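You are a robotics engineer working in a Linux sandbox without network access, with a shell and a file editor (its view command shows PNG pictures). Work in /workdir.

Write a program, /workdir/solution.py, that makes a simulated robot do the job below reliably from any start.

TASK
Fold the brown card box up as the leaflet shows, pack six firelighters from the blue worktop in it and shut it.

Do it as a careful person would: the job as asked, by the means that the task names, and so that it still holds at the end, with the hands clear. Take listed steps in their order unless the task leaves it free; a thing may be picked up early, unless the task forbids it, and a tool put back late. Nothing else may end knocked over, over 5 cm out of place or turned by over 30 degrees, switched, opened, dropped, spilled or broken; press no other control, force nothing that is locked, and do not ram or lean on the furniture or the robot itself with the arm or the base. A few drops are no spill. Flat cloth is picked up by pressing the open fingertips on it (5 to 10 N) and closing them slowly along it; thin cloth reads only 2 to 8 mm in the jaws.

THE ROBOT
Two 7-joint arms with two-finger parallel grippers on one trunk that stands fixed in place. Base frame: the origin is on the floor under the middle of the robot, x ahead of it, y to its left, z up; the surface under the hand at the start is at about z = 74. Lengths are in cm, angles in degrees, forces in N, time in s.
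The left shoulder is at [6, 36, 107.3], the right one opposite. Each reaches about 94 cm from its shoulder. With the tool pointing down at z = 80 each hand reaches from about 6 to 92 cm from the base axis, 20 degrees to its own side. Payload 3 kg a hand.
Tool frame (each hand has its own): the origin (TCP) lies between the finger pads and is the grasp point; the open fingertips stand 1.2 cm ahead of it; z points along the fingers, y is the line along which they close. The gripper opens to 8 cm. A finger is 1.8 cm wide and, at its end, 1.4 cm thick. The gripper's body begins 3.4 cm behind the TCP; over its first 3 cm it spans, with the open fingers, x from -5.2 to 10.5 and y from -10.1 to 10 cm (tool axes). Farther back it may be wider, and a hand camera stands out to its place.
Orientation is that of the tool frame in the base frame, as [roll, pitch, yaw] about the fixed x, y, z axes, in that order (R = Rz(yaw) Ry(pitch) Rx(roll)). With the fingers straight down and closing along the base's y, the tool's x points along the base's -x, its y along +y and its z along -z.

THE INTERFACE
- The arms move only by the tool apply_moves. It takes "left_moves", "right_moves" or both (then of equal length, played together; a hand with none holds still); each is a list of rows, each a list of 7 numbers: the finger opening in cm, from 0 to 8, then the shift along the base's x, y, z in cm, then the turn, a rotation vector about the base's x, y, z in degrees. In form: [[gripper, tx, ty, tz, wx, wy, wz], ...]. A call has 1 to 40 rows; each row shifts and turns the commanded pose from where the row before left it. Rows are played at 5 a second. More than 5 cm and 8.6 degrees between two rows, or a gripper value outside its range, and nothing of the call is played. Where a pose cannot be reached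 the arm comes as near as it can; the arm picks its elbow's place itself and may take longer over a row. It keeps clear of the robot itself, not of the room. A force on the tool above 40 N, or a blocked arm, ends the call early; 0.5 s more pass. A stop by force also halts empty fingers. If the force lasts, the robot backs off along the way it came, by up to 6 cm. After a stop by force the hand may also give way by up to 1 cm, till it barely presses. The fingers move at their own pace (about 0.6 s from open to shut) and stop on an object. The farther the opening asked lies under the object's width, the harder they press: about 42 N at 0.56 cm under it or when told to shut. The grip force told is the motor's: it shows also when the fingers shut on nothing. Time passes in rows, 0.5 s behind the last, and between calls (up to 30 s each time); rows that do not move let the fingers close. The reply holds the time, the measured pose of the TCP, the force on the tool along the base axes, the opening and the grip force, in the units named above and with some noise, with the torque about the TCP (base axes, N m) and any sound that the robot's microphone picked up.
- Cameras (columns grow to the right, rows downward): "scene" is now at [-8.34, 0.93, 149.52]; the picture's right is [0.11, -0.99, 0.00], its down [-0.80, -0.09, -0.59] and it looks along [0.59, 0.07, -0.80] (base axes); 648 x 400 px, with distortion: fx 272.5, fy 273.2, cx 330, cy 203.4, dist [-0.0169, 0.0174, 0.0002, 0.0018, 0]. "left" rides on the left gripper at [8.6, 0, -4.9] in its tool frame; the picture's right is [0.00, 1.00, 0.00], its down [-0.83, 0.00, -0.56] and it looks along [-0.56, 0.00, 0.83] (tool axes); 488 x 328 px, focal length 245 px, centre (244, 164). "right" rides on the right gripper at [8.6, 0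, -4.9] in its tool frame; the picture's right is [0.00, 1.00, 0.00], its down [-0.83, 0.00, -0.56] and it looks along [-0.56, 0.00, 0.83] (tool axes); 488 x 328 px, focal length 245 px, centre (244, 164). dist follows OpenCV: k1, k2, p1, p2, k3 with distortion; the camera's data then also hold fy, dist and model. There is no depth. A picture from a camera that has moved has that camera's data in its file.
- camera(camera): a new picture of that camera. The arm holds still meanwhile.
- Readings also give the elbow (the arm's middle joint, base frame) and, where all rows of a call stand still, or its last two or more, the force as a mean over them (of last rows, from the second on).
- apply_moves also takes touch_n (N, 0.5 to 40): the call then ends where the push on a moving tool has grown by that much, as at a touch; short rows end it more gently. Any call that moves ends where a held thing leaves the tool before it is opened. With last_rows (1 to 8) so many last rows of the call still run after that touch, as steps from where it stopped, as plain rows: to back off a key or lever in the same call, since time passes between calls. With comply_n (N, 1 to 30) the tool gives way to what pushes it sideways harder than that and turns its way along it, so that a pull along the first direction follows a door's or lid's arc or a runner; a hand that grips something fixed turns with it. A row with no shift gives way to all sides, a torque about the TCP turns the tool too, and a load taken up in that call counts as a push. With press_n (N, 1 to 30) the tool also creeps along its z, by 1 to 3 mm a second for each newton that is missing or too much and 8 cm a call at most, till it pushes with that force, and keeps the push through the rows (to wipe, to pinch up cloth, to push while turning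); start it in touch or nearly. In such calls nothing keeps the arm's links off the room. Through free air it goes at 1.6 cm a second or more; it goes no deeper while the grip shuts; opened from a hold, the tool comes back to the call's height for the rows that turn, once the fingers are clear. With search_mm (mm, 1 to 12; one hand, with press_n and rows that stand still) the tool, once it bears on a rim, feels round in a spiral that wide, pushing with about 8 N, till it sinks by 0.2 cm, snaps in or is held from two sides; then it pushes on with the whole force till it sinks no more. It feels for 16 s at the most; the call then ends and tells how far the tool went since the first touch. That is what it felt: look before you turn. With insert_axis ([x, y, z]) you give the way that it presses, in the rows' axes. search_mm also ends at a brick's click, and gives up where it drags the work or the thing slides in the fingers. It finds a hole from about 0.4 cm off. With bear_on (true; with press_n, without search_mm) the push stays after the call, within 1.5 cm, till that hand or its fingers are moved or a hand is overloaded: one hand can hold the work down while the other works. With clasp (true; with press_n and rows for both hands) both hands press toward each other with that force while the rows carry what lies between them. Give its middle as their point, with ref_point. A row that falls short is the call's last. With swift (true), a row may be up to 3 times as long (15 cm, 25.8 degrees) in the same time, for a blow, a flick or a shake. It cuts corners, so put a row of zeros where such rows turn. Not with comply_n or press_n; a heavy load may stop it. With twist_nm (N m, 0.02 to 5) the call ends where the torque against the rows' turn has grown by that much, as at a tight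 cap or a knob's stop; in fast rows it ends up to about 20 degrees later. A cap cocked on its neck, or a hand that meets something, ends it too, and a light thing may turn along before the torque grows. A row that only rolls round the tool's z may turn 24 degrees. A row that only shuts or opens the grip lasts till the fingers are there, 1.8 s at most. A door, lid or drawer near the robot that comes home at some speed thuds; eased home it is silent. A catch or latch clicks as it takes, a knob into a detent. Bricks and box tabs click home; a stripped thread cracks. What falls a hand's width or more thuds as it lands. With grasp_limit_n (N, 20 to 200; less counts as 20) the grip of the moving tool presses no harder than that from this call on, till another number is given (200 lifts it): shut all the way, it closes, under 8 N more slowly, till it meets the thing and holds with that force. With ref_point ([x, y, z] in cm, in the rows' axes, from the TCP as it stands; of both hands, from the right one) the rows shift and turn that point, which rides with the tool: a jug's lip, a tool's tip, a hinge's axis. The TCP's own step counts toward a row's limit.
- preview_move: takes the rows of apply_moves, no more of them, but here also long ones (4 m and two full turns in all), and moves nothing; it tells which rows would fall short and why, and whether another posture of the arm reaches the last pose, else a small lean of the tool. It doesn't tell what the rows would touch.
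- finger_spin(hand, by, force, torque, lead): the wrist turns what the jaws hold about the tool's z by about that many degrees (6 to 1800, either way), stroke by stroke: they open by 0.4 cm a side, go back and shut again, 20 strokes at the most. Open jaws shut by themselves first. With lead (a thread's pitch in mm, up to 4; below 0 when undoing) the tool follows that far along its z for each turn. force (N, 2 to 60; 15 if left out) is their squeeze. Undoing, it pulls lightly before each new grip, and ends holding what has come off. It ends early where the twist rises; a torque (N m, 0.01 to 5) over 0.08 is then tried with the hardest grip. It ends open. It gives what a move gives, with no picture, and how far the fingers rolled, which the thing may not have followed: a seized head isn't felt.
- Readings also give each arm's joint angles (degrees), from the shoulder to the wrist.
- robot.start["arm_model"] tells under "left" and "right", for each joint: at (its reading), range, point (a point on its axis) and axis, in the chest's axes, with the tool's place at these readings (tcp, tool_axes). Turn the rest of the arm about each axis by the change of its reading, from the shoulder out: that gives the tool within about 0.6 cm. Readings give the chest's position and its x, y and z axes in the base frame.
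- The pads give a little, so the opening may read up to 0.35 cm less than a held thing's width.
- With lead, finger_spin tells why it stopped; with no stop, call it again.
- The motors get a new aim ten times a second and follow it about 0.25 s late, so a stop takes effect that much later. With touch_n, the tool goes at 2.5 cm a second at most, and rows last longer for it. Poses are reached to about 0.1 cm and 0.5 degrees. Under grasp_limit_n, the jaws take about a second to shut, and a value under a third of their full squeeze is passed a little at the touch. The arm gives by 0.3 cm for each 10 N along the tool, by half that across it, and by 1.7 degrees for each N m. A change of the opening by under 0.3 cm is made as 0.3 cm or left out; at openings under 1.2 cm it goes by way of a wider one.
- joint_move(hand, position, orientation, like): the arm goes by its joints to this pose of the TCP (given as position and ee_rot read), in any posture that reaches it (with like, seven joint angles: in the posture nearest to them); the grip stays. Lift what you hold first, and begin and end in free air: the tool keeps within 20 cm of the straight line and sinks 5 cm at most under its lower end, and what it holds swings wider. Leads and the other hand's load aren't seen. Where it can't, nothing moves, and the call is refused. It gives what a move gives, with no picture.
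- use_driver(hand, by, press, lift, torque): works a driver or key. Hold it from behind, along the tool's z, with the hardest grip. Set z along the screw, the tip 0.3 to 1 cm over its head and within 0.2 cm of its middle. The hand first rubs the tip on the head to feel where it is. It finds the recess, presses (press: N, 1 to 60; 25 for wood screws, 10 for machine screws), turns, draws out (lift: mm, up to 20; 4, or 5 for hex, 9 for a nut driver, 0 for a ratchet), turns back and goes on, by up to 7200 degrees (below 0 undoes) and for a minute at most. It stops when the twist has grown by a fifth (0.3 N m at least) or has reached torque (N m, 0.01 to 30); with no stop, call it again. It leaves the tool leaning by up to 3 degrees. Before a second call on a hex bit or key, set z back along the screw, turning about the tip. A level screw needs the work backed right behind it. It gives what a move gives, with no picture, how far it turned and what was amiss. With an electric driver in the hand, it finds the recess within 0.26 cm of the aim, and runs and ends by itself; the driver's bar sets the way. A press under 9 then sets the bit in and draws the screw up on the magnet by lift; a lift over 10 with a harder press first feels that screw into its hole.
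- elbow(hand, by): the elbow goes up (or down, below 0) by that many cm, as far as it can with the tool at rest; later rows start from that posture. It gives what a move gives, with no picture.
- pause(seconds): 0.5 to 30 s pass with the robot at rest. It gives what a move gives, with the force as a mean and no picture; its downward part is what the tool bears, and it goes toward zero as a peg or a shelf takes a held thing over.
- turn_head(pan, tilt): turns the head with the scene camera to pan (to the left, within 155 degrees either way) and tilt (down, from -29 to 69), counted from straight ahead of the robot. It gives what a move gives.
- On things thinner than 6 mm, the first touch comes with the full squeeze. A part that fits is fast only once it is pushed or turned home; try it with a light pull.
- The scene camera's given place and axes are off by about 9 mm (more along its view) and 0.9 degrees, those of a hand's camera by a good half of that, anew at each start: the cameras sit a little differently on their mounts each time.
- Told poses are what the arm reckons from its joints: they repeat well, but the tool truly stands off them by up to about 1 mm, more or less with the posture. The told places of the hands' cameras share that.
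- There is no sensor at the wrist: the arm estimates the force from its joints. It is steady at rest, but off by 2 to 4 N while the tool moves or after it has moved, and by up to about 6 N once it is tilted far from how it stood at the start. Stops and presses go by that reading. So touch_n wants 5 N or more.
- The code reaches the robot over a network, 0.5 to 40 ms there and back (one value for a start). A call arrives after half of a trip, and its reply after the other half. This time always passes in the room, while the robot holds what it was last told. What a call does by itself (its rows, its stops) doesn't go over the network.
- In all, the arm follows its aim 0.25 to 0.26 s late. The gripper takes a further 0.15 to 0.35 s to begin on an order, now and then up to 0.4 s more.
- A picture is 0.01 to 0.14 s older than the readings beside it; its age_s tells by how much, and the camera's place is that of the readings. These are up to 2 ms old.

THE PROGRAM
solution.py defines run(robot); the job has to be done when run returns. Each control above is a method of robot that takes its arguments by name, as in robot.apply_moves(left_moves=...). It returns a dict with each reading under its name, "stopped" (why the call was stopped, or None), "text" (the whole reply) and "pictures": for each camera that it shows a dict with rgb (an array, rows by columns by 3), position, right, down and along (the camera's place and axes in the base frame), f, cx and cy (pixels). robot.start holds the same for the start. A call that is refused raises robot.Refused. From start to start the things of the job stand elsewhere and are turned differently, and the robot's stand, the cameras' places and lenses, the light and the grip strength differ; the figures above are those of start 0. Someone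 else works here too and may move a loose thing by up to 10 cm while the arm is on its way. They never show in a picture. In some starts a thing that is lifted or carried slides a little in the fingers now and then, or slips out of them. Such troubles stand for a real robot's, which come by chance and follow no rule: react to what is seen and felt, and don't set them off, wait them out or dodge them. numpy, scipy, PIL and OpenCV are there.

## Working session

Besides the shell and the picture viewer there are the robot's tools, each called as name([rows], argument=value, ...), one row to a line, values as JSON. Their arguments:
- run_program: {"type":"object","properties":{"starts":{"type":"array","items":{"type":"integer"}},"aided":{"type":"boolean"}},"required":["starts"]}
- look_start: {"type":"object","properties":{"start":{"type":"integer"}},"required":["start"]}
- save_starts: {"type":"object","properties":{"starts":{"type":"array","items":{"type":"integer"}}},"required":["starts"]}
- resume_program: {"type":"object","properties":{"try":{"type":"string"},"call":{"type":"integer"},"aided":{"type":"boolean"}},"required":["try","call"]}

Start 0 reads:
time_s: 0.0
left_position: [54.84, 24.84, 99.55]
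left_ee_rot: [-180.0, 0.0, -180.0]
left_wrist_force: [0.0, 0.0, 0.0]
left_moment: [0.0, 0.0, 0.0]
left_grip_width: 7.99
left_finger_force: 0.3
left_joint angles: [5.5, -2.5, 7.3, 133.5, 0.4, 49.0, 12.5]
left_elbow: [12.72, 34.3, 139.2]
right_position: [54.54, -24.47, 100.97]
right_ee_rot: [180.0, 0.0, -180.0]
right_wrist_force: [0.0, 0.0, 0.0]
right_moment: [0.0, 0.0, 0.0]
right_grip_width: 7.99
right_finger_force: 0.0
right_joint angles: [8.4, -4.0, 5.0, 132.9, 0.4, 51.1, 13.1]
right_elbow: [11.79, -34.41, 139.4]
chest position: [0.01, 0.01, 107.29]
chest axes: [[1.0, -0.0002, 0.0], [0.0002, 1.0, 0.0], [0.0, 0.0, 1.0]]
head pan, tilt: [6.6, 53.6]
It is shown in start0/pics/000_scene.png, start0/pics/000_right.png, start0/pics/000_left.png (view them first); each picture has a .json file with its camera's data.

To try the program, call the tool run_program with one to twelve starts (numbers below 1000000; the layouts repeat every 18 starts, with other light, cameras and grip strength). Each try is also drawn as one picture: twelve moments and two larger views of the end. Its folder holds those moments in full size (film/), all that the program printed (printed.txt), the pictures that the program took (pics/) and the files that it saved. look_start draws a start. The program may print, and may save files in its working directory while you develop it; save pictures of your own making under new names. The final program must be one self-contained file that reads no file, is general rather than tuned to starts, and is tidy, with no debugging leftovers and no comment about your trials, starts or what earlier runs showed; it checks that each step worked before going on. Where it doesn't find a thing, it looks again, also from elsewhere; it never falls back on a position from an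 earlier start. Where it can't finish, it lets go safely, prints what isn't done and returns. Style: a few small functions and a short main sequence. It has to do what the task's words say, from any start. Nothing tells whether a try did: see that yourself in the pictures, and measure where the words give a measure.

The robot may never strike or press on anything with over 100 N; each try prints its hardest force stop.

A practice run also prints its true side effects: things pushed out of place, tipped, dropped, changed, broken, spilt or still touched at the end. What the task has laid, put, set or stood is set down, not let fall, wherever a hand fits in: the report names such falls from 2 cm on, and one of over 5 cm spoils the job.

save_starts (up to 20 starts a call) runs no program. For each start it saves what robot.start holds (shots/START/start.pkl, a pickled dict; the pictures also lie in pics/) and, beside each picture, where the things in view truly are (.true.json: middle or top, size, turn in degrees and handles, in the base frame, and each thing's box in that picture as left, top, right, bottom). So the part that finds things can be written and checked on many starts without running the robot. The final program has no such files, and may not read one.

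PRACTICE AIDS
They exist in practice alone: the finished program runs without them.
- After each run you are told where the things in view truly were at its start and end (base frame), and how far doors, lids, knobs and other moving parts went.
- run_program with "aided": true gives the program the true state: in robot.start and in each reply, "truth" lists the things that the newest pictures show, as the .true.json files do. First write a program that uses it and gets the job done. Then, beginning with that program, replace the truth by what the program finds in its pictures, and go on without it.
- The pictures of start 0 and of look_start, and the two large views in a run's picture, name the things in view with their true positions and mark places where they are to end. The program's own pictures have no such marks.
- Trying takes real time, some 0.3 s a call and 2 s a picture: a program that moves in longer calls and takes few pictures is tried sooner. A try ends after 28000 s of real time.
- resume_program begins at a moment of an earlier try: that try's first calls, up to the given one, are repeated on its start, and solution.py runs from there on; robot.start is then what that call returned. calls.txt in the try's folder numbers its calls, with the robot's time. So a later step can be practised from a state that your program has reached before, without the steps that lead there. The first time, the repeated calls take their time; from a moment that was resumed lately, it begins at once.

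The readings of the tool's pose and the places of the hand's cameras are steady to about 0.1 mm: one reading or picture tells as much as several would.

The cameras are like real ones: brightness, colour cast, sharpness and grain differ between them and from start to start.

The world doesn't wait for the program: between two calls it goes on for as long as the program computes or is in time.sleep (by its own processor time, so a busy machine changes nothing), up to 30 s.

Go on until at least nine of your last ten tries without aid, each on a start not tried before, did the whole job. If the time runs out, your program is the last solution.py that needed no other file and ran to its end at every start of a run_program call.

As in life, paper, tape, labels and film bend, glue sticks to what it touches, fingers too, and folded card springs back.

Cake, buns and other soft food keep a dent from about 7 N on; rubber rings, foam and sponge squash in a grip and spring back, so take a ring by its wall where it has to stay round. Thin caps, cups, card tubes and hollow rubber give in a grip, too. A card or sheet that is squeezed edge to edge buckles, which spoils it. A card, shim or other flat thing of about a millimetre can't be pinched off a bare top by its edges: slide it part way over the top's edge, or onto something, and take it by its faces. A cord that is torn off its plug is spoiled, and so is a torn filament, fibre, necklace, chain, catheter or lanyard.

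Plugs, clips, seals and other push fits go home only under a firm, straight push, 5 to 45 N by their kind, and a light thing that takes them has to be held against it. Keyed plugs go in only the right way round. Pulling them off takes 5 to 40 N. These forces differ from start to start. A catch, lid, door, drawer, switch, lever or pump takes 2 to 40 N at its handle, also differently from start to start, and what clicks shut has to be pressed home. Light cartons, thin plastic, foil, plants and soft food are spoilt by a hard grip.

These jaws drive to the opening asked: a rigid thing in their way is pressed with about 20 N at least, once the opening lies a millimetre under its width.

```bash
cd /workdir; ls -laR . | head -50; cat start0/pics/*.json; nproc; free -g; python3 -V; pip list 2>/dev/null
```

```text
.:
total 16
drwxr-xr-x  4 agent agent 4096 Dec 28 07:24 .
drwxr-xr-x 22 root  root  4096 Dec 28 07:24 ..
drwxr-xr-x  2 agent agent 4096 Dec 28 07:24 pics
drwxr-xr-x  3 agent agent 4096 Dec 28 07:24 start0

./pics:
total 8
drwxr-xr-x 2 agent agent 4096 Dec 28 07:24 .
drwxr-xr-x 4 agent agent 4096 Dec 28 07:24 ..

./start0:
total 12
drwxr-xr-x 3 agent agent 4096 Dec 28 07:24 .
drwxr-xr-x 4 agent agent 4096 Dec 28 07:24 ..
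drwxr-xr-x 2 agent agent 4096 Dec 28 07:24 pics

./start0/pics:
total 880
drwxr-xr-x 2 agent agent   4096 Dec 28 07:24 .
drwxr-xr-x 3 agent agent   4096 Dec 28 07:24 ..
-rw-r--r-- 1 agent agent    195 Jan  1  1970 000_left.json
-rw-r--r-- 1 agent agent 214275 Jan  1  1970 000_left.png
-rw-r--r-- 1 agent agent    194 Jan  1  1970 000_right.json
-rw-r--r-- 1 agent agent 251759 Jan  1  1970 000_right.png
-rw-r--r-- 1 agent agent    270 Jan  1  1970 000_scene.json
-rw-r--r-- 1 agent agent 408684 Jan  1  1970 000_scene.png
{"position": [46.28, 24.86, 104.44], "right": [0.0018, 1.0, -0.0016], "down": [0.8268, -0.0007, 0.5626], "along": [0.5626, -0.0023, -0.8268], "f": 245.2, "cx": 244.0, "cy": 164.0, "age_s": 0.129}{"position": [45.92, -24.38, 105.83], "right": [0.0017, 1.0, -0.0017], "down": [0.8271, -0.0005, 0.562], "along": [0.562, -0.0023, -0.8271], "f": 245.2, "cx": 244.0, "cy": 164.0, "age_s": 0.127}{"position": [-8.34, 0.93, 149.52], "right": [0.1145, -0.9934, 0.0], "down": [-0.7992, -0.0921, -0.5939], "along": [0.59, 0.068, -0.8045], "f": 272.5, "cx": 330.0, "cy": 203.4, "fy": 273.2, "dist": [-0.0169, 0.0174, 0.0002, 0.0018, 0], "model": "radial", "age_s": 0.119}2
               total        used        free      shared  buff/cache   available
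Mem:               3           0           3           0           0           3
Swap:              0           0           0
Python 3.13.15
```

View /workdir/start0/pics/000_scene.png

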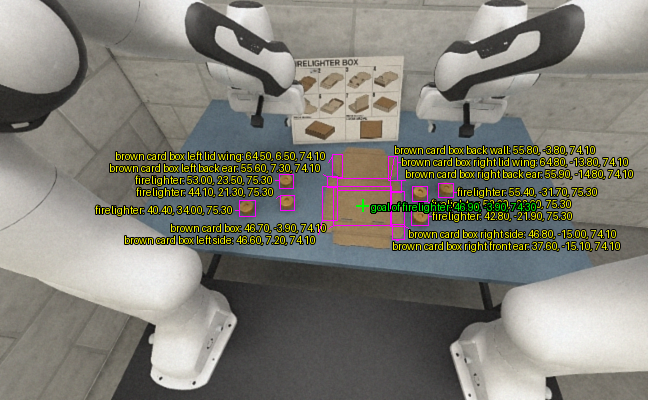

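View /workdir/start0/pics/000_right.png

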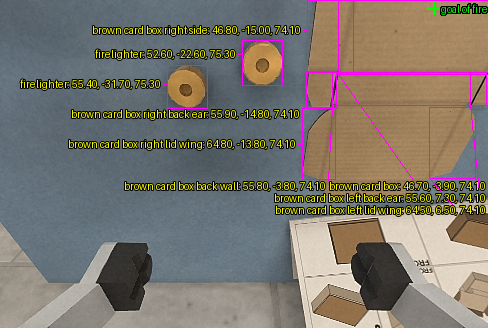

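View /workdir/start0/pics/000_left.png

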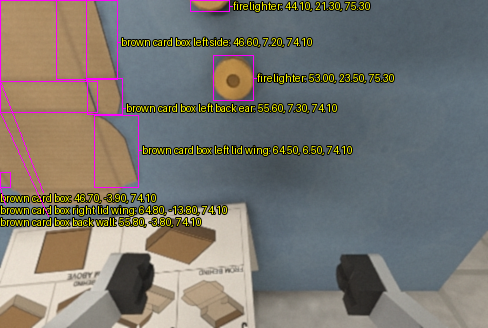

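save_starts(starts=[0,1,2,3,4,5,6,7,8,9,10,11,12,13,14,15,16,17])

```text
shots/0: start.pkl, pics/000_scene.true.json, pics/000_right.true.json, pics/000_left.true.json
shots/1: start.pkl, pics/000_scene.true.json, pics/000_right.true.json, pics/000_left.true.json
shots/2: start.pkl, pics/000_scene.true.json, pics/000_right.true.json, pics/000_left.true.json
shots/3: start.pkl, pics/000_scene.true.json, pics/000_right.true.json, pics/000_left.true.json
shots/4: start.pkl, pics/000_scene.true.json, pics/000_right.true.json, pics/000_left.true.json
shots/5: start.pkl, pics/000_scene.true.json, pics/000_right.true.json, pics/000_left.true.json
shots/6: start.pkl, pics/000_scene.true.json, pics/000_right.true.json, pics/000_left.true.json
shots/7: start.pkl, pics/000_scene.true.json, pics/000_right.true.json, pics/000_left.true.json
shots/8: start.pkl, pics/000_scene.true.json, pics/000_right.true.json, pics/000_left.true.json
shots/9: start.pkl, pics/000_scene.true.json, pics/000_right.true.json, pics/000_left.true.json
shots/10: start.pkl, pics/000_scene.true.json, pics/000_right.true.json, pics/000_left.true.json
shots/11: start.pkl, pics/000_scene.true.json, pics/000_right.true.json, pics/000_left.true.json
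shots/12: start.pkl, pics/000_scene.true.json, pics/000_right.true.json, pics/000_left.true.json
shots/13: start.pkl, pics/000_scene.true.json, pics/000_right.true.json, pics/000_left.true.json
shots/14: start.pkl, pics/000_scene.true.json, pics/000_right.true.json, pics/000_left.true.json
shots/15: start.pkl, pics/000_scene.true.json, pics/000_right.true.json, pics/000_left.true.json
shots/16: start.pkl, pics/000_scene.true.json, pics/000_right.true.json, pics/000_left.true.json
shots/17: start.pkl, pics/000_scene.true.json, pics/000_right.true.json, pics/000_left.true.json
```

look_start(start=1)

```text
time_s: 0.0
left_position: [58.9, 28.35, 102.37]
left_ee_rot: [180.0, 0.1, -180.0]
left_wrist_force: [0.0, 0.0, 0.0]
left_moment: [0.0, 0.0, 0.0]
left_grip_width: 8.01
left_finger_force: 0.1
left_joint angles: [6.0, 0.7, 2.2, 125.1, -0.1, 54.1, 8.2]
left_elbow: [14.58, 34.79, 138.78]
right_position: [52.38, -25.93, 105.94]
right_ee_rot: [-179.9, 0.0, 180.0]
right_wrist_force: [0.0, 0.0, 0.0]
right_moment: [0.0, 0.0, 0.0]
right_grip_width: 8.01
right_finger_force: 0.1
right_joint angles: [5.6, -11.7, 6.4, 133.5, 1.5, 58.1, 11.1]
right_elbow: [7.5, -34.9, 139.91]
chest position: [0.02, -0.0, 107.31]
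chest axes: [[1.0, -0.0002, 0.0], [0.0002, 1.0, 0.0], [0.0, 0.0, 1.0]]
head pan, tilt: [-2.2, 54.5]
pictures: runs/002_start1/pics/000_scene.png, runs/002_start1/pics/000_right.png, runs/002_start1/pics/000_left.png
```

```bash
cd /workdir; python3 -c "
import json
for t in json.load(open('shots/0/pics/000_scene.true.json')) if isinstance(json.load(open('shots/0/pics/000_scene.true.json')),list) else json.load(open('shots/0/pics/000_scene.true.json')).items(): print(t)
"; ls shots/0 shots/0/pics; python3 -c "
import pickle
d=pickle.load(open('shots/0/start.pkl','rb'))
for k,v in d.items():
    if k!='pictures': print(k,':',v)
print({k:(v if k!='rgb' else v.shape) for k,v in d['pictures']['left'].items()})
"; python3 -c "import numpy,scipy,cv2,PIL;print(numpy.__version__,scipy.__version__,cv2.__version__,PIL.__version__)"; python3 -c "import mujoco"; python3 -c "import matplotlib"
```

```text
('time_s', 0.0)
('things', [{'name': 'brown card box', 'centre': [46.7, -3.9, 74.1], 'size': [18.3, 14.3, 0.3], 'yaw': -89.0, 'tilt': 0, 'foot_top_z': [74.0, 74.3], 'box': [333, 186, 391, 225]}, {'name': 'firelighter', 'centre': [53.0, 23.5, 75.3], 'size': [4.6, 4.5, 2.6], 'yaw': 40.0, 'tilt': 0, 'foot_top_z': [74.0, 76.6], 'box': [279, 174, 293, 188]}, {'name': 'brown card box inside', 'top': [46.9, -3.9, 74.3], 'size': [15.6, 10.6], 'yaw': -89.0}, {'name': 'firelighter', 'centre': [55.4, -31.7, 75.3], 'size': [4.6, 4.5, 2.6], 'yaw': 83.0, 'tilt': 0, 'foot_top_z': [74.0, 76.6], 'box': [438, 183, 453, 197]}, {'name': 'firelighter', 'centre': [44.1, 21.3, 75.3], 'size': [4.6, 4.5, 2.6], 'yaw': -89.0, 'tilt': 0, 'foot_top_z': [74.0, 76.6], 'box': [280, 195, 294, 210]}, {'name': 'firelighter', 'centre': [40.4, 34.0, 75.3], 'size': [4.6, 4.5, 2.6], 'yaw': -60.0, 'tilt': 0, 'foot_top_z':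 [74.0, 76.6], 'box': [239, 200, 255, 216]}, {'name': 'firelighter', 'centre': [42.8, -21.9, 75.3], 'size': [4.6, 4.5, 2.6], 'yaw': 54.0, 'tilt': 0, 'foot_top_z': [74.0, 76.6], 'box': [411, 209, 428, 225]}, {'name': 'firelighter', 'centre': [52.6, -22.6, 75.3], 'size': [4.6, 4.5, 2.6], 'yaw': 177.0, 'tilt': 0, 'foot_top_z': [74.0, 76.6], 'box': [412, 186, 427, 201]}, {'name': 'brown card box right back ear', 'centre': [55.9, -14.8, 74.1], 'handles': [[57.5, -14.4, 74.1]], 'moves': 'turns', 'axis': [0.01, -1.0, 0.0], 'pivot': [53.7, -15.0, 74.1], 'now': 0.0, 'shut_open': [90.0, 0.0], 'box': [390, 180, 401, 192]}, {'name': 'brown card box right side', 'centre': [46.8, -15.0, 74.1], 'moves': 'turns', 'axis': [-1.0, -0.01, 0.0], 'pivot': [46.8, -13.0, 74.1], 'now': 0.0, 'shut_open': [90.0, 0.0], 'box': [390, 191, 404, 226]}, {'name': 'brown card box right lid wing', 'centre': [64.8, -13.8, 74.1], 'handles': [[65.7, -14.6, 74.1]], 'moves': 'turns', 'axis': [-1.0, -0.01, 0.0], 'pivot': [64.5, -12.3, 74.1], 'now': 0.0, 'shut_open': [90.0, 0.0], 'box': [388, 156, 397, 180]}, {'name': 'brown card box left back ear', 'centre': [55.6, 7.3, 74.1], 'handles': [[57.2, 6.5, 74.1]], 'moves': 'turns', 'axis': [0.01, -1.0, 0.0], 'pivot': [53.4, 7.4, 74.1], 'now': 0.0, 'shut_open': [90.0, 0.0], 'box': [327, 176, 337, 187]}, {'name': 'brown card box left side', 'centre': [46.6, 7.2, 74.1], 'moves': 'turns', 'axis': [1.0, 0.01, 0.0], 'pivot': [46.6, 5.3, 74.1], 'now': 0.0, 'shut_open': [90.0, 0.0], 'box': [322, 186, 337, 220]}, {'name': 'brown card box left lid wing', 'centre': [64.5, 6.5, 74.1], 'handles': [[65.4, 7.4, 74.1]], 'moves': 'turns', 'axis': [1.0, 0.01, 0.0], 'pivot': [64.3, 5.1, 74.1], 'now': 0.0, 'shut_open': [90.0, 0.0], 'box': [332, 154, 342, 177]}, {'name': 'brown card box right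 front ear', 'centre': [37.6, -15.1, 74.1], 'handles': [[35.8, -14.7, 74.1]], 'moves': 'turns', 'axis': [-0.01, 1.0, 0.0], 'pivot': [40.0, -15.1, 74.1], 'now': 0.0, 'shut_open': [90.0, 0.0], 'box': [392, 224, 404, 239]}, {'name': 'brown card box back wall', 'centre': [55.8, -3.8, 74.1], 'moves': 'turns', 'axis': [0.01, -1.0, 0.0], 'pivot': [53.9, -3.8, 74.1], 'now': -0.0, 'shut_open': [90.0, 0.0], 'box': [337, 178, 390, 190]}])
shots/0:
pics
start.pkl

shots/0/pics:
000_left.json
000_left.png
000_left.true.json
000_right.json
000_right.png
000_right.true.json
000_scene.json
000_scene.png
000_scene.true.json
stopped : None
text : time_s: 0.0
left_position: [54.84, 24.84, 99.55]
left_ee_rot: [-180.0, 0.0, -180.0]
left_wrist_force: [0.0, 0.0, 0.0]
left_moment: [0.0, 0.0, 0.0]
left_grip_width: 7.99
left_finger_force: 0.3
left_joint angles: [5.5, -2.5, 7.3, 133.5, 0.4, 49.0, 12.5]
left_elbow: [12.72, 34.3, 139.2]
right_position: [54.54, -24.47, 100.97]
right_ee_rot: [180.0, 0.0, -180.0]
right_wrist_force: [0.0, 0.0, 0.0]
right_moment: [0.0, 0.0, 0.0]
right_grip_width: 7.99
right_finger_force: 0.0
right_joint angles: [8.4, -4.0, 5.0, 132.9, 0.4, 51.1, 13.1]
right_elbow: [11.79, -34.41, 139.4]
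chest position: [0.01, 0.01, 107.29]
chest axes: [[1.0, -0.0002, 0.0], [0.0002, 1.0, 0.0], [0.0, 0.0, 1.0]]
head pan, tilt: [6.6, 53.6]
time_s : 0.0
left_position : [54.84, 24.84, 99.55]
left_ee_rot : [-180.0, 0.0, -180.0]
left_wrist_force : [0.0, 0.0, 0.0]
left_moment : [0.0, 0.0, 0.0]
left_grip_width : 7.99
left_finger_force : 0.3
left_joint angles : [5.5, -2.5, 7.3, 133.5, 0.4, 49.0, 12.5]
left_elbow : [12.72, 34.3, 139.2]
right_position : [54.54, -24.47, 100.97]
right_ee_rot : [180.0, 0.0, -180.0]
right_wrist_force : [0.0, 0.0, 0.0]
right_moment : [0.0, 0.0, 0.0]
right_grip_width : 7.99
right_finger_force : 0.0
right_joint angles : [8.4, -4.0, 5.0, 132.9, 0.4, 51.1, 13.1]
right_elbow : [11.79, -34.41, 139.4]
chest position : [0.01, 0.01, 107.29]
chest axes : [[1.0, -0.0002, 0.0], [0.0002, 1.0, 0.0], [0.0, 0.0, 1.0]]
head pan, tilt : [6.6, 53.6]
arm_model : {'left': {'at': [5.51, -2.47, 7.3, 133.45, 0.42, 48.98, 12.52], 'range': [[-164.0, 164.0], [-99.0, 99.0], [-164.0, 164.0], [6.0, 174.0], [-164.0, 164.0], [-33.0, 179.0], [-209.0, 119.0]], 'point': [[6.0, 36.0, 0.0], [6.0, 36.0, 0.0], [4.64, 36.13, 31.57], [12.68, 34.3, 31.92], [46.24, 26.78, 12.96], [46.24, 26.78, 12.96], [54.83, 24.87, 2.26]], 'axis': [[0.0, 0.0, -1.0], [0.0961, 0.9954, 0.0], [0.0429, -0.0041, -0.9991], [0.2217, 0.9751, 0.0055], [-0.7367, 0.1638, 0.6561], [0.2171, 0.9762, 0.0], [-0.0003, 0.0001, 1.0]], 'slides': [False, False, False, False, False, False, False], 'tcp': [54.84, 24.86, -7.74], 'tool_axes': [[-1.0, 0.0002, -0.0003], [0.0002, 1.0, -0.0001], [0.0003, -0.0001, -1.0]]}, 'right': {'at': [8.35, -3.98, 5.0, 132.9, 0.43, 51.09, 13.06], 'range': [[-164.0, 164.0], [-99.0, 99.0], [-164.0, 164.0], [6.0, 174.0], [-164.0, 164.0], [-33.0, 179.0], [-209.0, 119.0]], 'point': [[6.0, -36.0, 0.0], [6.0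, -36.0, 0.0], [3.83, -36.32, 31.52], [11.84, -34.42, 32.09], [45.97, -26.43, 14.38], [45.97, -26.43, 14.38], [54.54, -24.44, 3.67]], 'axis': [[0.0, 0.0, 1.0], [-0.1452, 0.9894, 0.0], [-0.0687, -0.0101, 0.9976], [-0.2308, 0.973, -0.0061], [0.7577, 0.1758, -0.6285], [-0.2262, 0.9741, -0.0002], [-0.0005, -0.0003, -1.0]], 'slides': [False, False, False, False, False, False, False], 'tcp': [54.53, -24.45, -6.33], 'tool_axes': [[-1.0, -0.0002, 0.0005], [-0.0002, 1.0, -0.0003], [-0.0005, -0.0003, -1.0]]}}
{'position': array([ 46.28,  24.86, 104.44]), 'right': array([ 0.0018,  1.    , -0.0016]), 'down': array([ 8.268e-01, -7.000e-04,  5.626e-01]), 'along': array([ 0.5626, -0.0023, -0.8268]), 'f': 245.2, 'cx': 244.0, 'cy': 164.0, 'age_s': 0.129, 'rgb': (328, 488, 3)}
2.3.5 1.16.1 4.12.0 12.3.0Traceback (most recent call last):
  File "<string>", line 1, in <module>
    import matplotlib
ModuleNotFoundError: No module named 'matplotlib'
```

View /workdir/runs/002_start1/pics/000_scene.png

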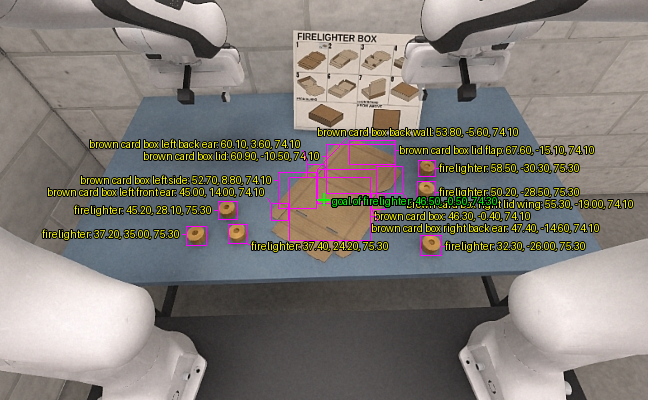

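```bash
cd /workdir; python3 -c "
import importlib.metadata as m
print(sorted((d.metadata['Name'],d.version) for d in m.distributions()))"
cat > list.py <<'E'
import json
for s in range(18):
    T={}
    fl=[]
    for cam in ['scene','left','right']:
        for t in json.load(open(f'shots/{s}/pics/000_{cam}.true.json'))['things']:
            if t['name']=='firelighter':
                if t['centre'] not in [f['centre'] for f in fl]: fl.append(t)
            else: T[t['name']]=t
    b=T['brown card box']
    print(s,b['centre'],b['size'],b['yaw'],T.get('brown card box inside'),[ (f['centre'][:2]) for f in fl], fl[0]['size'])
    print('    ',[k.replace('brown card box ','') for k in T])
E
python3 list.py
python3 -c "
import cv2,numpy as np
ims=[cv2.imread(f'shots/{s}/pics/000_scene.png') for s in range(18)]
for k in range(2):
    cv2.imwrite(f'pics/all{k}.png',np.vstack([np.hstack(ims[9*k+3*i:9*k+3*i+3]) for i in range(3)]))
"
```

```text
[('PyOpenGL', '3.1.10'), ('absl-py', '2.2.2'), ('etils', '1.12.0'), ('fsspec', '2024.12.0'), ('glfw', '2.10.0'), ('importlib_resources', '6.4.4'), ('mujoco', '3.10.0'), ('numpy', '2.3.5'), ('opencv-python-headless', '4.12.0.88'), ('pillow', '12.3.0'), ('scipy', '1.16.1'), ('typing_extensions', '4.15.0'), ('zipp', '3.21.0')]
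0 [46.7, -3.9, 74.1] [18.3, 14.3, 0.3] -89.0 {'name': 'brown card box inside', 'top': [46.9, -3.9, 74.3], 'size': [15.6, 10.6], 'yaw': -89.0} [[53.0, 23.5], [55.4, -31.7], [44.1, 21.3], [40.4, 34.0], [42.8, -21.9], [52.6, -22.6]] [4.6, 4.5, 2.6]
     ['brown card box', 'inside', 'right back ear', 'right side', 'right lid wing', 'left back ear', 'left side', 'left lid wing', 'right front ear', 'back wall']
1 [46.3, -0.4, 74.1] [18.3, 14.3, 0.3] -125.0 {'name': 'brown card box inside', 'top': [46.5, -0.5, 74.3], 'size': [15.6, 10.6], 'yaw': -125.0} [[37.2, 35.0], [37.4, 24.2], [58.5, -30.3], [50.2, -28.5], [32.3, -26.0], [45.2, 28.1]] [4.6, 4.5, 2.6]
     ['brown card box', 'inside', 'right lid wing', 'right back ear', 'left front ear', 'left side', 'lid', 'lid flap', 'left back ear', 'back wall']
2 [60.9, 5.2, 74.1] [18.3, 14.3, 0.3] -72.0 {'name': 'brown card box inside', 'top': [61.1, 5.3, 74.3], 'size': [15.6, 10.6], 'yaw': -72.0} [[51.8, 25.0], [68.0, 23.0], [51.7, -29.8], [76.9, -24.0], [54.6, -19.5], [62.2, 30.8]] [4.6, 4.5, 2.6]
     ['brown card box', 'inside', 'left side', 'left front ear', 'left back ear', 'right front ear', 'left lid wing', 'right side', 'front wall', 'back wall']
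3 [49.4, -4.7, 74.1] [18.3, 14.3, 0.3] 70.0 {'name': 'brown card box inside', 'top': [49.2, -4.6, 74.3], 'size': [15.6, 10.6], 'yaw': 70.0} [[49.4, 20.2], [66.7, 19.2], [67.5, -15.4], [40.8, -25.5], [38.8, -34.0], [60.4, 31.1]] [4.6, 4.5, 2.6]
     ['brown card box', 'inside', 'left front ear', 'left side', 'right back ear', 'right side', 'front wall', 'wall top', 'inner wall', 'right lid wing']
4 [50.7, 4.7, 74.1] [18.3, 14.3, 0.3] -70.0 {'name': 'brown card box inside', 'top': [50.9, 4.8, 74.3], 'size': [15.6, 10.6], 'yaw': -70.0} [[46.5, 28.1], [65.4, 29.5], [41.3, -16.6], [55.2, -16.5], [45.9, 43.0], [48.2, -24.5]] [4.6, 4.5, 2.6]
     ['brown card box', 'inside', 'right side', 'right back ear', 'right front ear', 'left lid wing', 'left back ear', 'right lid wing', 'back wall', 'left side']
5 [49.6, 12.4, 74.1] [18.3, 14.3, 0.3] -109.0 {'name': 'brown card box inside', 'top': [49.7, 12.3, 74.3], 'size': [15.6, 10.6], 'yaw': -109.0} [[54.6, 40.4], [43.0, -6.9], [63.8, 30.2], [42.1, 31.7], [58.3, -9.6], [49.3, -25.4]] [4.6, 4.5, 2.6]
     ['brown card box', 'inside', 'left front ear', 'left side', 'front wall', 'wall top', 'inner wall', 'right back ear', 'left back ear', 'right side']
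6 [53.0, -2.3, 74.1] [18.3, 14.3, 0.3] -71.0 {'name': 'brown card box inside', 'top': [53.1, -2.2, 74.3], 'size': [15.6, 10.6], 'yaw': -71.0} [[63.0, 18.0], [50.6, 16.1], [63.6, 24.9], [75.6, -21.0], [50.5, -23.9], [44.3, -31.2]] [4.6, 4.5, 2.6]
     ['brown card box', 'inside', 'left side', 'left back ear', 'right front ear', 'right side', 'left front ear', 'left lid wing', 'back wall', 'front wall']
7 [50.7, -0.8, 74.1] [18.3, 14.3, 0.3] -89.0 {'name': 'brown card box inside', 'top': [50.9, -0.8, 74.3], 'size': [15.6, 10.6], 'yaw': -89.0} [[53.0, 22.3], [38.4, -24.3], [43.3, 19.4], [65.6, -23.8], [38.0, -33.2], [37.5, 27.9]] [4.6, 4.5, 2.6]
     ['brown card box', 'inside', 'left side', 'left back ear', 'left front ear', 'left lid wing', 'right side', 'right back ear', 'back wall', 'front wall']
8 [47.5, -12.0, 74.1] [18.3, 14.3, 0.3] -86.0 {'name': 'brown card box inside', 'top': [47.7, -12.0, 74.3], 'size': [15.6, 10.6], 'yaw': -86.0} [[51.2, -34.1], [43.8, -31.4], [38.1, 9.4], [55.9, 7.3], [38.0, -41.0], [37.2, 20.0]] [4.6, 4.5, 2.6]
     ['brown card box', 'inside', 'left back ear', 'left lid wing', 'left side', 'back wall', 'lid', 'right side', 'right back ear', 'right front ear']
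9 [48.0, -7.9, 74.1] [18.3, 14.3, 0.3] -91.0 {'name': 'brown card box inside', 'top': [48.2, -7.9, 74.3], 'size': [15.6, 10.6], 'yaw': -91.0} [[53.5, 17.8], [34.3, 18.5], [42.8, 11.0], [34.5, -40.5], [45.5, -29.5], [35.5, -32.3]] [4.6, 4.5, 2.6]
     ['brown card box', 'inside', 'left back ear', 'right back ear', 'left lid wing', 'right side', 'left side', 'right lid wing', 'right front ear', 'back wall']
10 [51.5, 1.6, 74.1] [18.3, 14.3, 0.3] -101.0 {'name': 'brown card box inside', 'top': [51.7, 1.6, 74.3], 'size': [15.6, 10.6], 'yaw': -101.0} [[66.8, 17.8], [56.6, -24.5], [47.6, -28.9], [38.1, 23.3], [45.9, 21.9], [36.9, -24.3]] [4.6, 4.5, 2.6]
     ['brown card box', 'inside', 'right side', 'right back ear', 'right front ear', 'left side', 'left front ear', 'left back ear', 'right lid wing', 'back wall']
11 [53.4, -3.1, 74.1] [18.3, 14.3, 0.3] -94.0 {'name': 'brown card box inside', 'top': [53.5, -3.1, 74.3], 'size': [15.6, 10.6], 'yaw': -94.0} [[52.0, 16.4], [56.8, -39.9], [57.3, 26.7], [53.0, -25.2], [59.1, 17.8], [66.7, -20.5]] [4.6, 4.5, 2.6]
     ['brown card box', 'inside', 'right back ear', 'right side', 'right lid wing', 'right front ear', 'left front ear', 'left side', 'back wall', 'lid']
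12 [56.1, 3.7, 74.1] [18.3, 14.3, 0.3] -109.0 {'name': 'brown card box inside', 'top': [56.2, 3.6, 74.3], 'size': [15.6, 10.6], 'yaw': -109.0} [[76.4, 19.9], [67.0, -23.7], [64.9, -34.0], [45.6, -17.1], [43.8, 26.2], [52.4, 36.0]] [4.6, 4.5, 2.6]
     ['brown card box', 'inside', 'left front ear', 'right side', 'left side', 'right back ear', 'right front ear', 'left back ear', 'right lid wing', 'front wall']
13 [41.6, 8.0, 74.1] [18.3, 14.3, 0.3] -96.0 {'name': 'brown card box inside', 'top': [41.8, 8.0, 74.3], 'size': [15.6, 10.6], 'yaw': -96.0} [[34.0, -10.1], [61.6, 24.0], [35.3, 27.9], [37.1, -27.0], [46.3, 28.0], [51.1, -19.0]] [4.6, 4.5, 2.6]
     ['brown card box', 'inside', 'right lid wing', 'lid flap', 'right back ear', 'left back ear', 'left side', 'lid', 'left lid wing', 'leaflet']
14 [52.7, -4.3, 74.1] [18.3, 14.3, 0.3] -82.0 {'name': 'brown card box inside', 'top': [52.9, -4.3, 74.3], 'size': [15.6, 10.6], 'yaw': -82.0} [[61.5, 29.7], [53.5, -41.0], [60.6, -32.3], [57.8, 20.1], [38.9, -23.1], [47.5, 17.2]] [4.6, 4.5, 2.6]
     ['brown card box', 'inside', 'right front ear', 'right side', 'right back ear', 'left back ear', 'front wall', 'wall top', 'inner wall', 'left side']
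15 [44.9, -5.6, 74.1] [18.3, 14.3, 0.3] -73.0 {'name': 'brown card box inside', 'top': [45.0, -5.5, 74.3], 'size': [15.6, 10.6], 'yaw': -73.0} [[32.9, -26.1], [57.8, -32.8], [53.1, 25.8], [53.0, -22.6], [36.3, 34.7], [33.2, 26.2]] [4.6, 4.5, 2.6]
     ['brown card box', 'inside', 'right side', 'right front ear', 'right back ear', 'left back ear', 'left lid wing', 'left side', 'front wall', 'wall top']
16 [50.8, 9.3, 74.1] [18.3, 14.3, 0.3] -122.0 {'name': 'brown card box inside', 'top': [51.0, 9.2, 74.3], 'size': [15.6, 10.6], 'yaw': -122.0} [[60.8, -20.7], [58.8, 31.0], [36.7, 28.8], [47.6, -28.9], [50.1, -18.1], [40.3, 39.1]] [4.6, 4.5, 2.6]
     ['brown card box', 'inside', 'left front ear', 'right lid wing', 'right back ear', 'left side', 'right side', 'lid', 'wall top', 'inner wall']
17 [46.2, 6.2, 74.1] [18.3, 14.3, 0.3] -104.0 {'name': 'brown card box inside', 'top': [46.3, 6.2, 74.3], 'size': [15.6, 10.6], 'yaw': -104.0} [[37.4, 27.7], [50.7, -22.7], [38.9, -16.8], [56.4, 35.3], [67.4, 26.8], [40.9, -26.2]] [4.6, 4.5, 2.6]
     ['brown card box', 'inside', 'right back ear', 'right lid wing', 'left side', 'left front ear', 'right side', 'left back ear', 'lid', 'back wall']
```

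View /workdir/pics/all0.png

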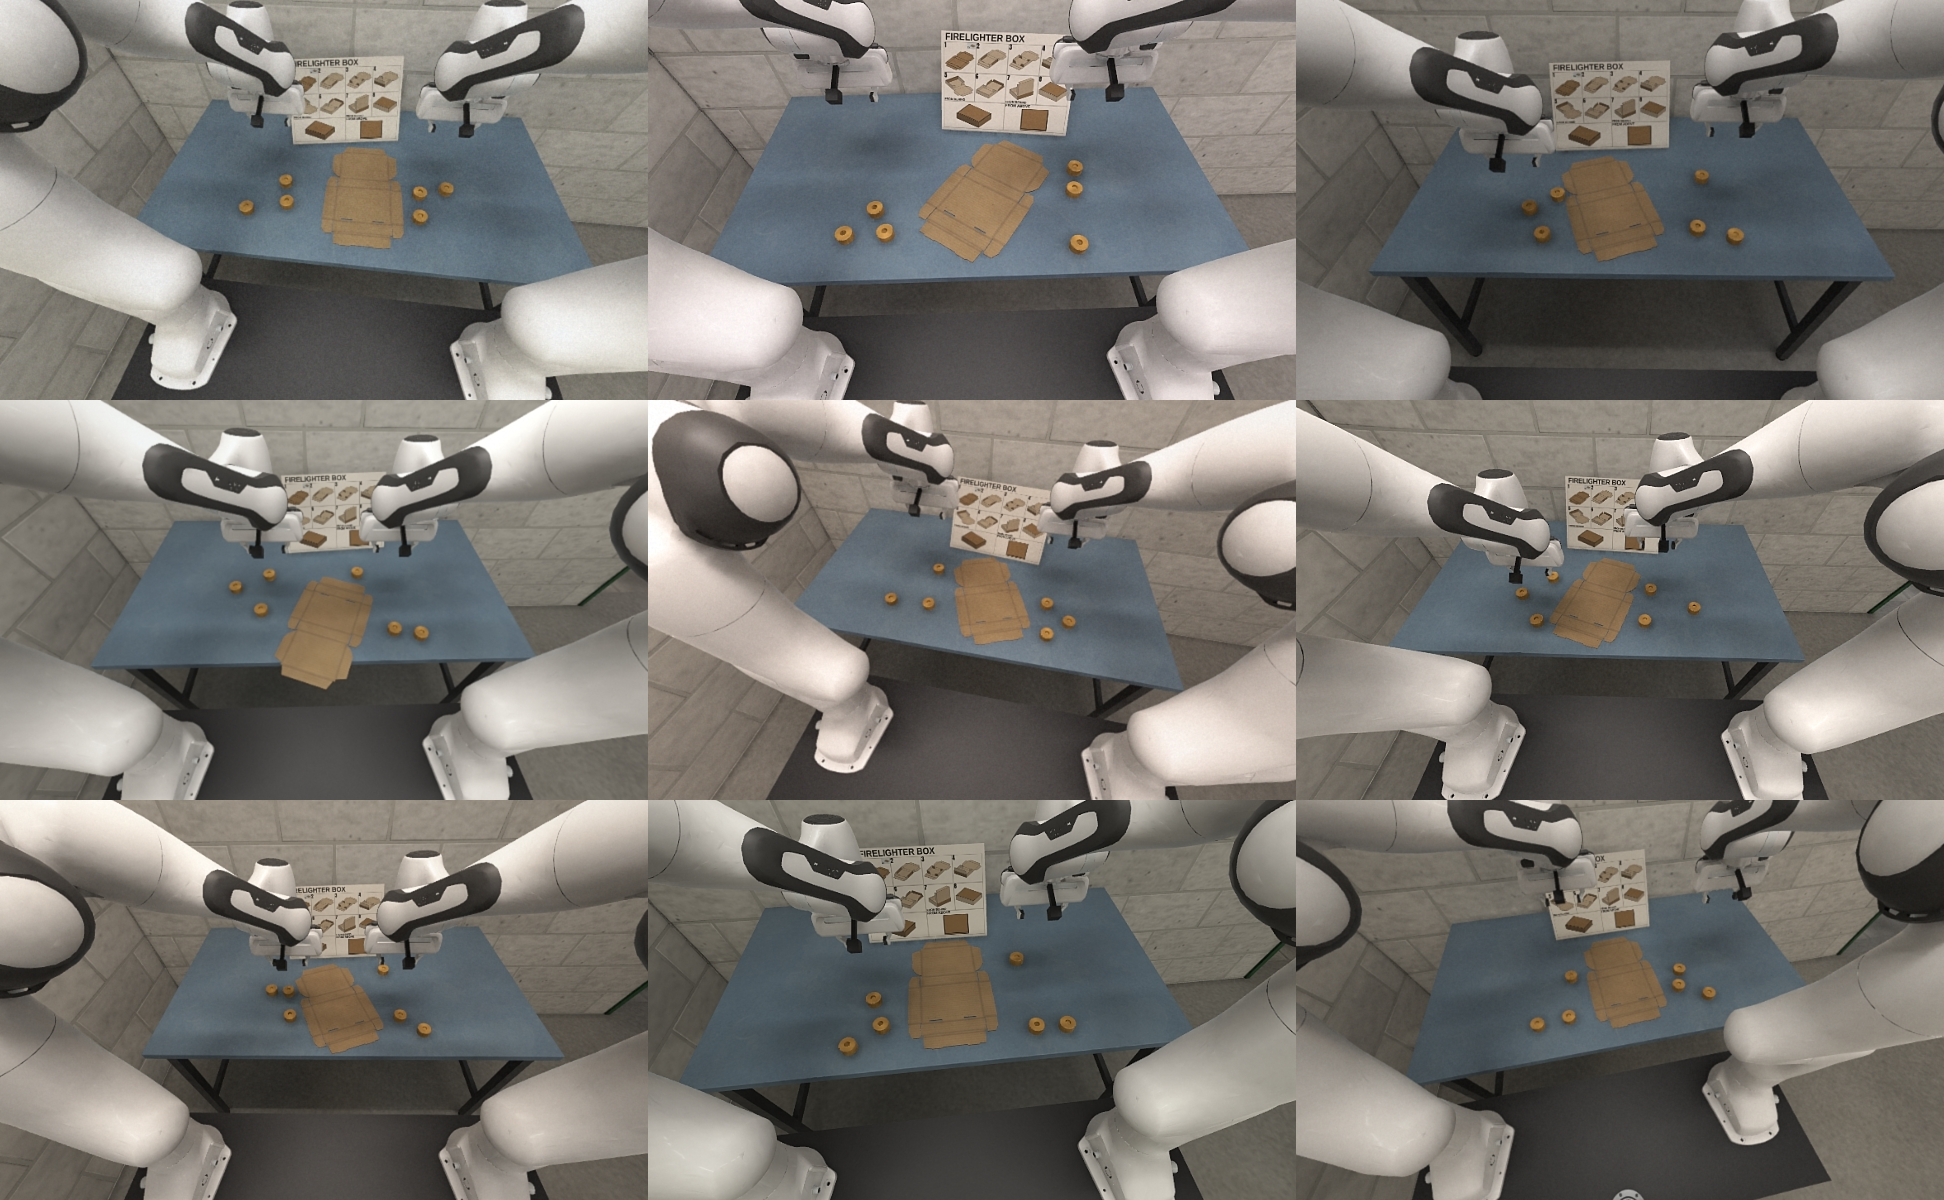

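View /workdir/pics/all1.png

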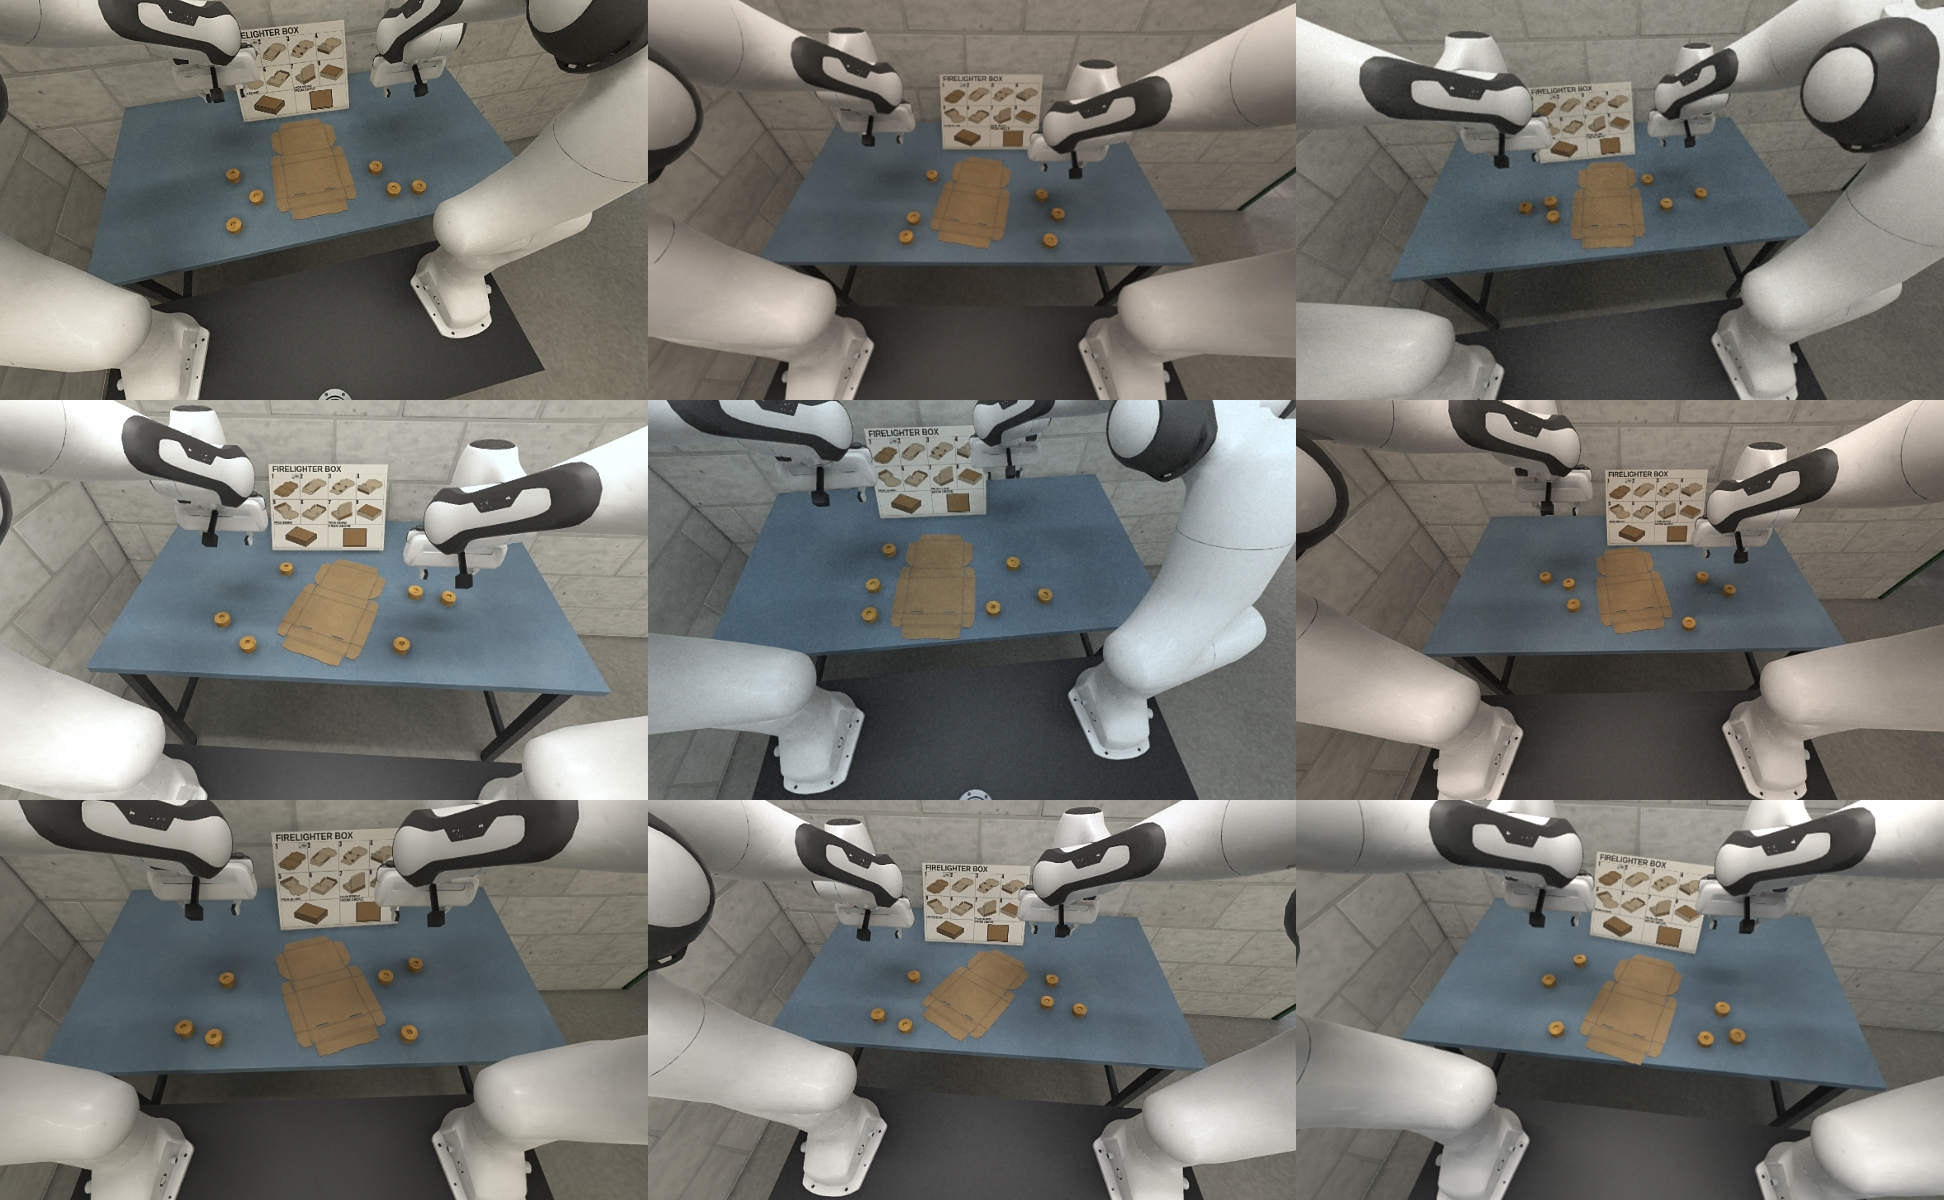

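```bash
cd /workdir; cat > list2.py <<'E'
import json,numpy as np
np.set_printoptions(precision=2,suppress=True)
acc={}
for s in range(18):
    T={}
    for cam in ['scene','left','right']:
        for t in json.load(open(f'shots/{s}/pics/000_{cam}.true.json'))['things']:
            T[t['name']]=t
    if 'leaflet' in T: print(s,T['leaflet'])
    b=T['brown card box']; a=np.radians(b['yaw']+90)
    R=np.array([[np.cos(a),-np.sin(a),0],[np.sin(a),np.cos(a),0],[0,0,1]]); c=np.array(b['centre']); c[2]=74
    for k,t in T.items():
        if 'pivot' in t:
            acc.setdefault(k,[]).append(np.r_[R.T@(np.array(t['centre'])-c),R.T@(np.array(t['pivot'])-c),R.T@np.array(t['axis']),t['shut_open'],t['now'], R.T@(np.array(t['handles'][0])-c) if 'handles' in t else [0,0,0]])
for k,v in sorted(acc.items()): print(k[15:].ljust(16),len(v),np.mean(v,0))
E
python3 list2.py
cat > solution.py <<'E'
import numpy as np, json
from scipy.spatial.transform import Rotation as Rot
def pose(r,h):
    return np.array(r[h+'_position'],float), Rot.from_euler('xyz',r[h+'_ee_rot'],degrees=True)
def go(robot,r,h,p,R,g=8):
    p0,R0=pose(r,h)
    d=np.array(p)-p0; w=(R*R0.inv()).as_rotvec(degrees=True)
    n=int(max(np.linalg.norm(d)/4,np.linalg.norm(w)/8,1))+1
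    return robot.apply_moves(**{h+'_moves':[[g,*(d/n),*(w/n)]]*n})
DOWN=Rot.from_euler('xyz',[180,0,180],degrees=True)
def run(robot):
    r=robot.start
    print(r.get('truth'))
    r=go(robot,r,'right',[50,-35,105],DOWN)
    print(r['text'], r['pictures'].keys())
    for p,pit in [([66,6,100],-35),([70,13,98],-38),([70,0,98],-38),([72,13,90],-40),([72,0,90],-40)]:
        r=go(robot,r,'left',p,Rot.from_euler('y',pit,degrees=True)*DOWN)
        c=robot.camera(camera='left')
        print(c['text'],c.get('truth'))
    for p,pit in [([52,-4,110],34),([40,-4,95],34),([62,-4,95],34),([50,4,88],34)]:
        r=go(robot,r,'left',np.array(p)+[0,0,0],Rot.from_euler('y',pit,degrees=True)*DOWN)
        c=robot.camera(camera='left')
        print(c['text'],c.get('truth'))
    robot.camera(camera='scene')
E
```

```text
13 {'name': 'leaflet', 'centre': [88.8, 7.8, 87.3], 'size': [42.0, 19.3, 26.5], 'yaw': -92.0, 'tilt': 0, 'foot_top_z': [74.0, 100.5], 'box': [256, 165, 488, 328]}
back wall        11 [ 9.13  0.02  0.1   7.17  0.03  0.1   0.   -1.    0.   90.    0.    0.
  0.    0.    0.  ]
front wall       8 [-9.12 -0.    0.1  -7.16 -0.    0.1   0.    1.    0.   90.    0.    0.
  0.    0.    0.  ]
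inner wall       4 [-13.64  -0.01   0.1  -11.71   0.     0.1   -0.     1.     0.    90.
   0.     0.   -14.76  -0.01   0.1 ]
left back ear    15 [ 9.04 11.11  0.1   6.83 11.19  0.1   0.   -1.    0.   90.    0.    0.
 10.66 10.29  0.1 ]
left front ear   11 [ -9.25  11.08   0.1   -6.83  11.16   0.1   -0.     1.     0.    90.
   0.     0.   -11.07  10.26   0.1 ]
left lid wing    9 [17.98 10.17  0.1  17.75  8.72  0.1   1.   -0.    0.   90.    0.    0.
 18.84 11.02  0.1 ]
left side        18 [ 0.01 11.13  0.1   0.    9.16  0.1   1.    0.    0.   90.    0.    0.
  0.    0.    0.  ]
lid              6 [17.74  0.06  0.1  11.05  0.03  0.1   0.   -1.    0.   90.    0.    0.
  0.    0.    0.  ]
lid flap         2 [25.9   0.14  0.1  24.39  0.12  0.1   0.   -1.    0.   90.    0.    0.
 26.7   0.1   0.1 ]
right back ear   16 [  9.05 -11.08   0.1    6.84 -11.16   0.1    0.    -1.     0.    90.
   0.     0.    10.69 -10.67   0.1 ]
right front ear  11 [ -9.25 -11.08   0.1   -6.81 -11.14   0.1    0.     1.     0.    90.
   0.     0.   -11.06 -10.66   0.1 ]
right lid wing   11 [ 17.98 -10.14   0.1   17.76  -8.67   0.1   -1.    -0.     0.    90.
   0.     0.    18.83 -10.98   0.1 ]
right side       16 [  0.01 -11.13   0.1    0.    -9.15   0.1   -1.    -0.     0.    90.
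   0.     0.     0.     0.     0.  ]
wall top         5 [-11.42   0.02   0.1  -11.06   0.03   0.1    0.     1.     0.    90.
   0.     0.     0.     0.     0.  ]
```

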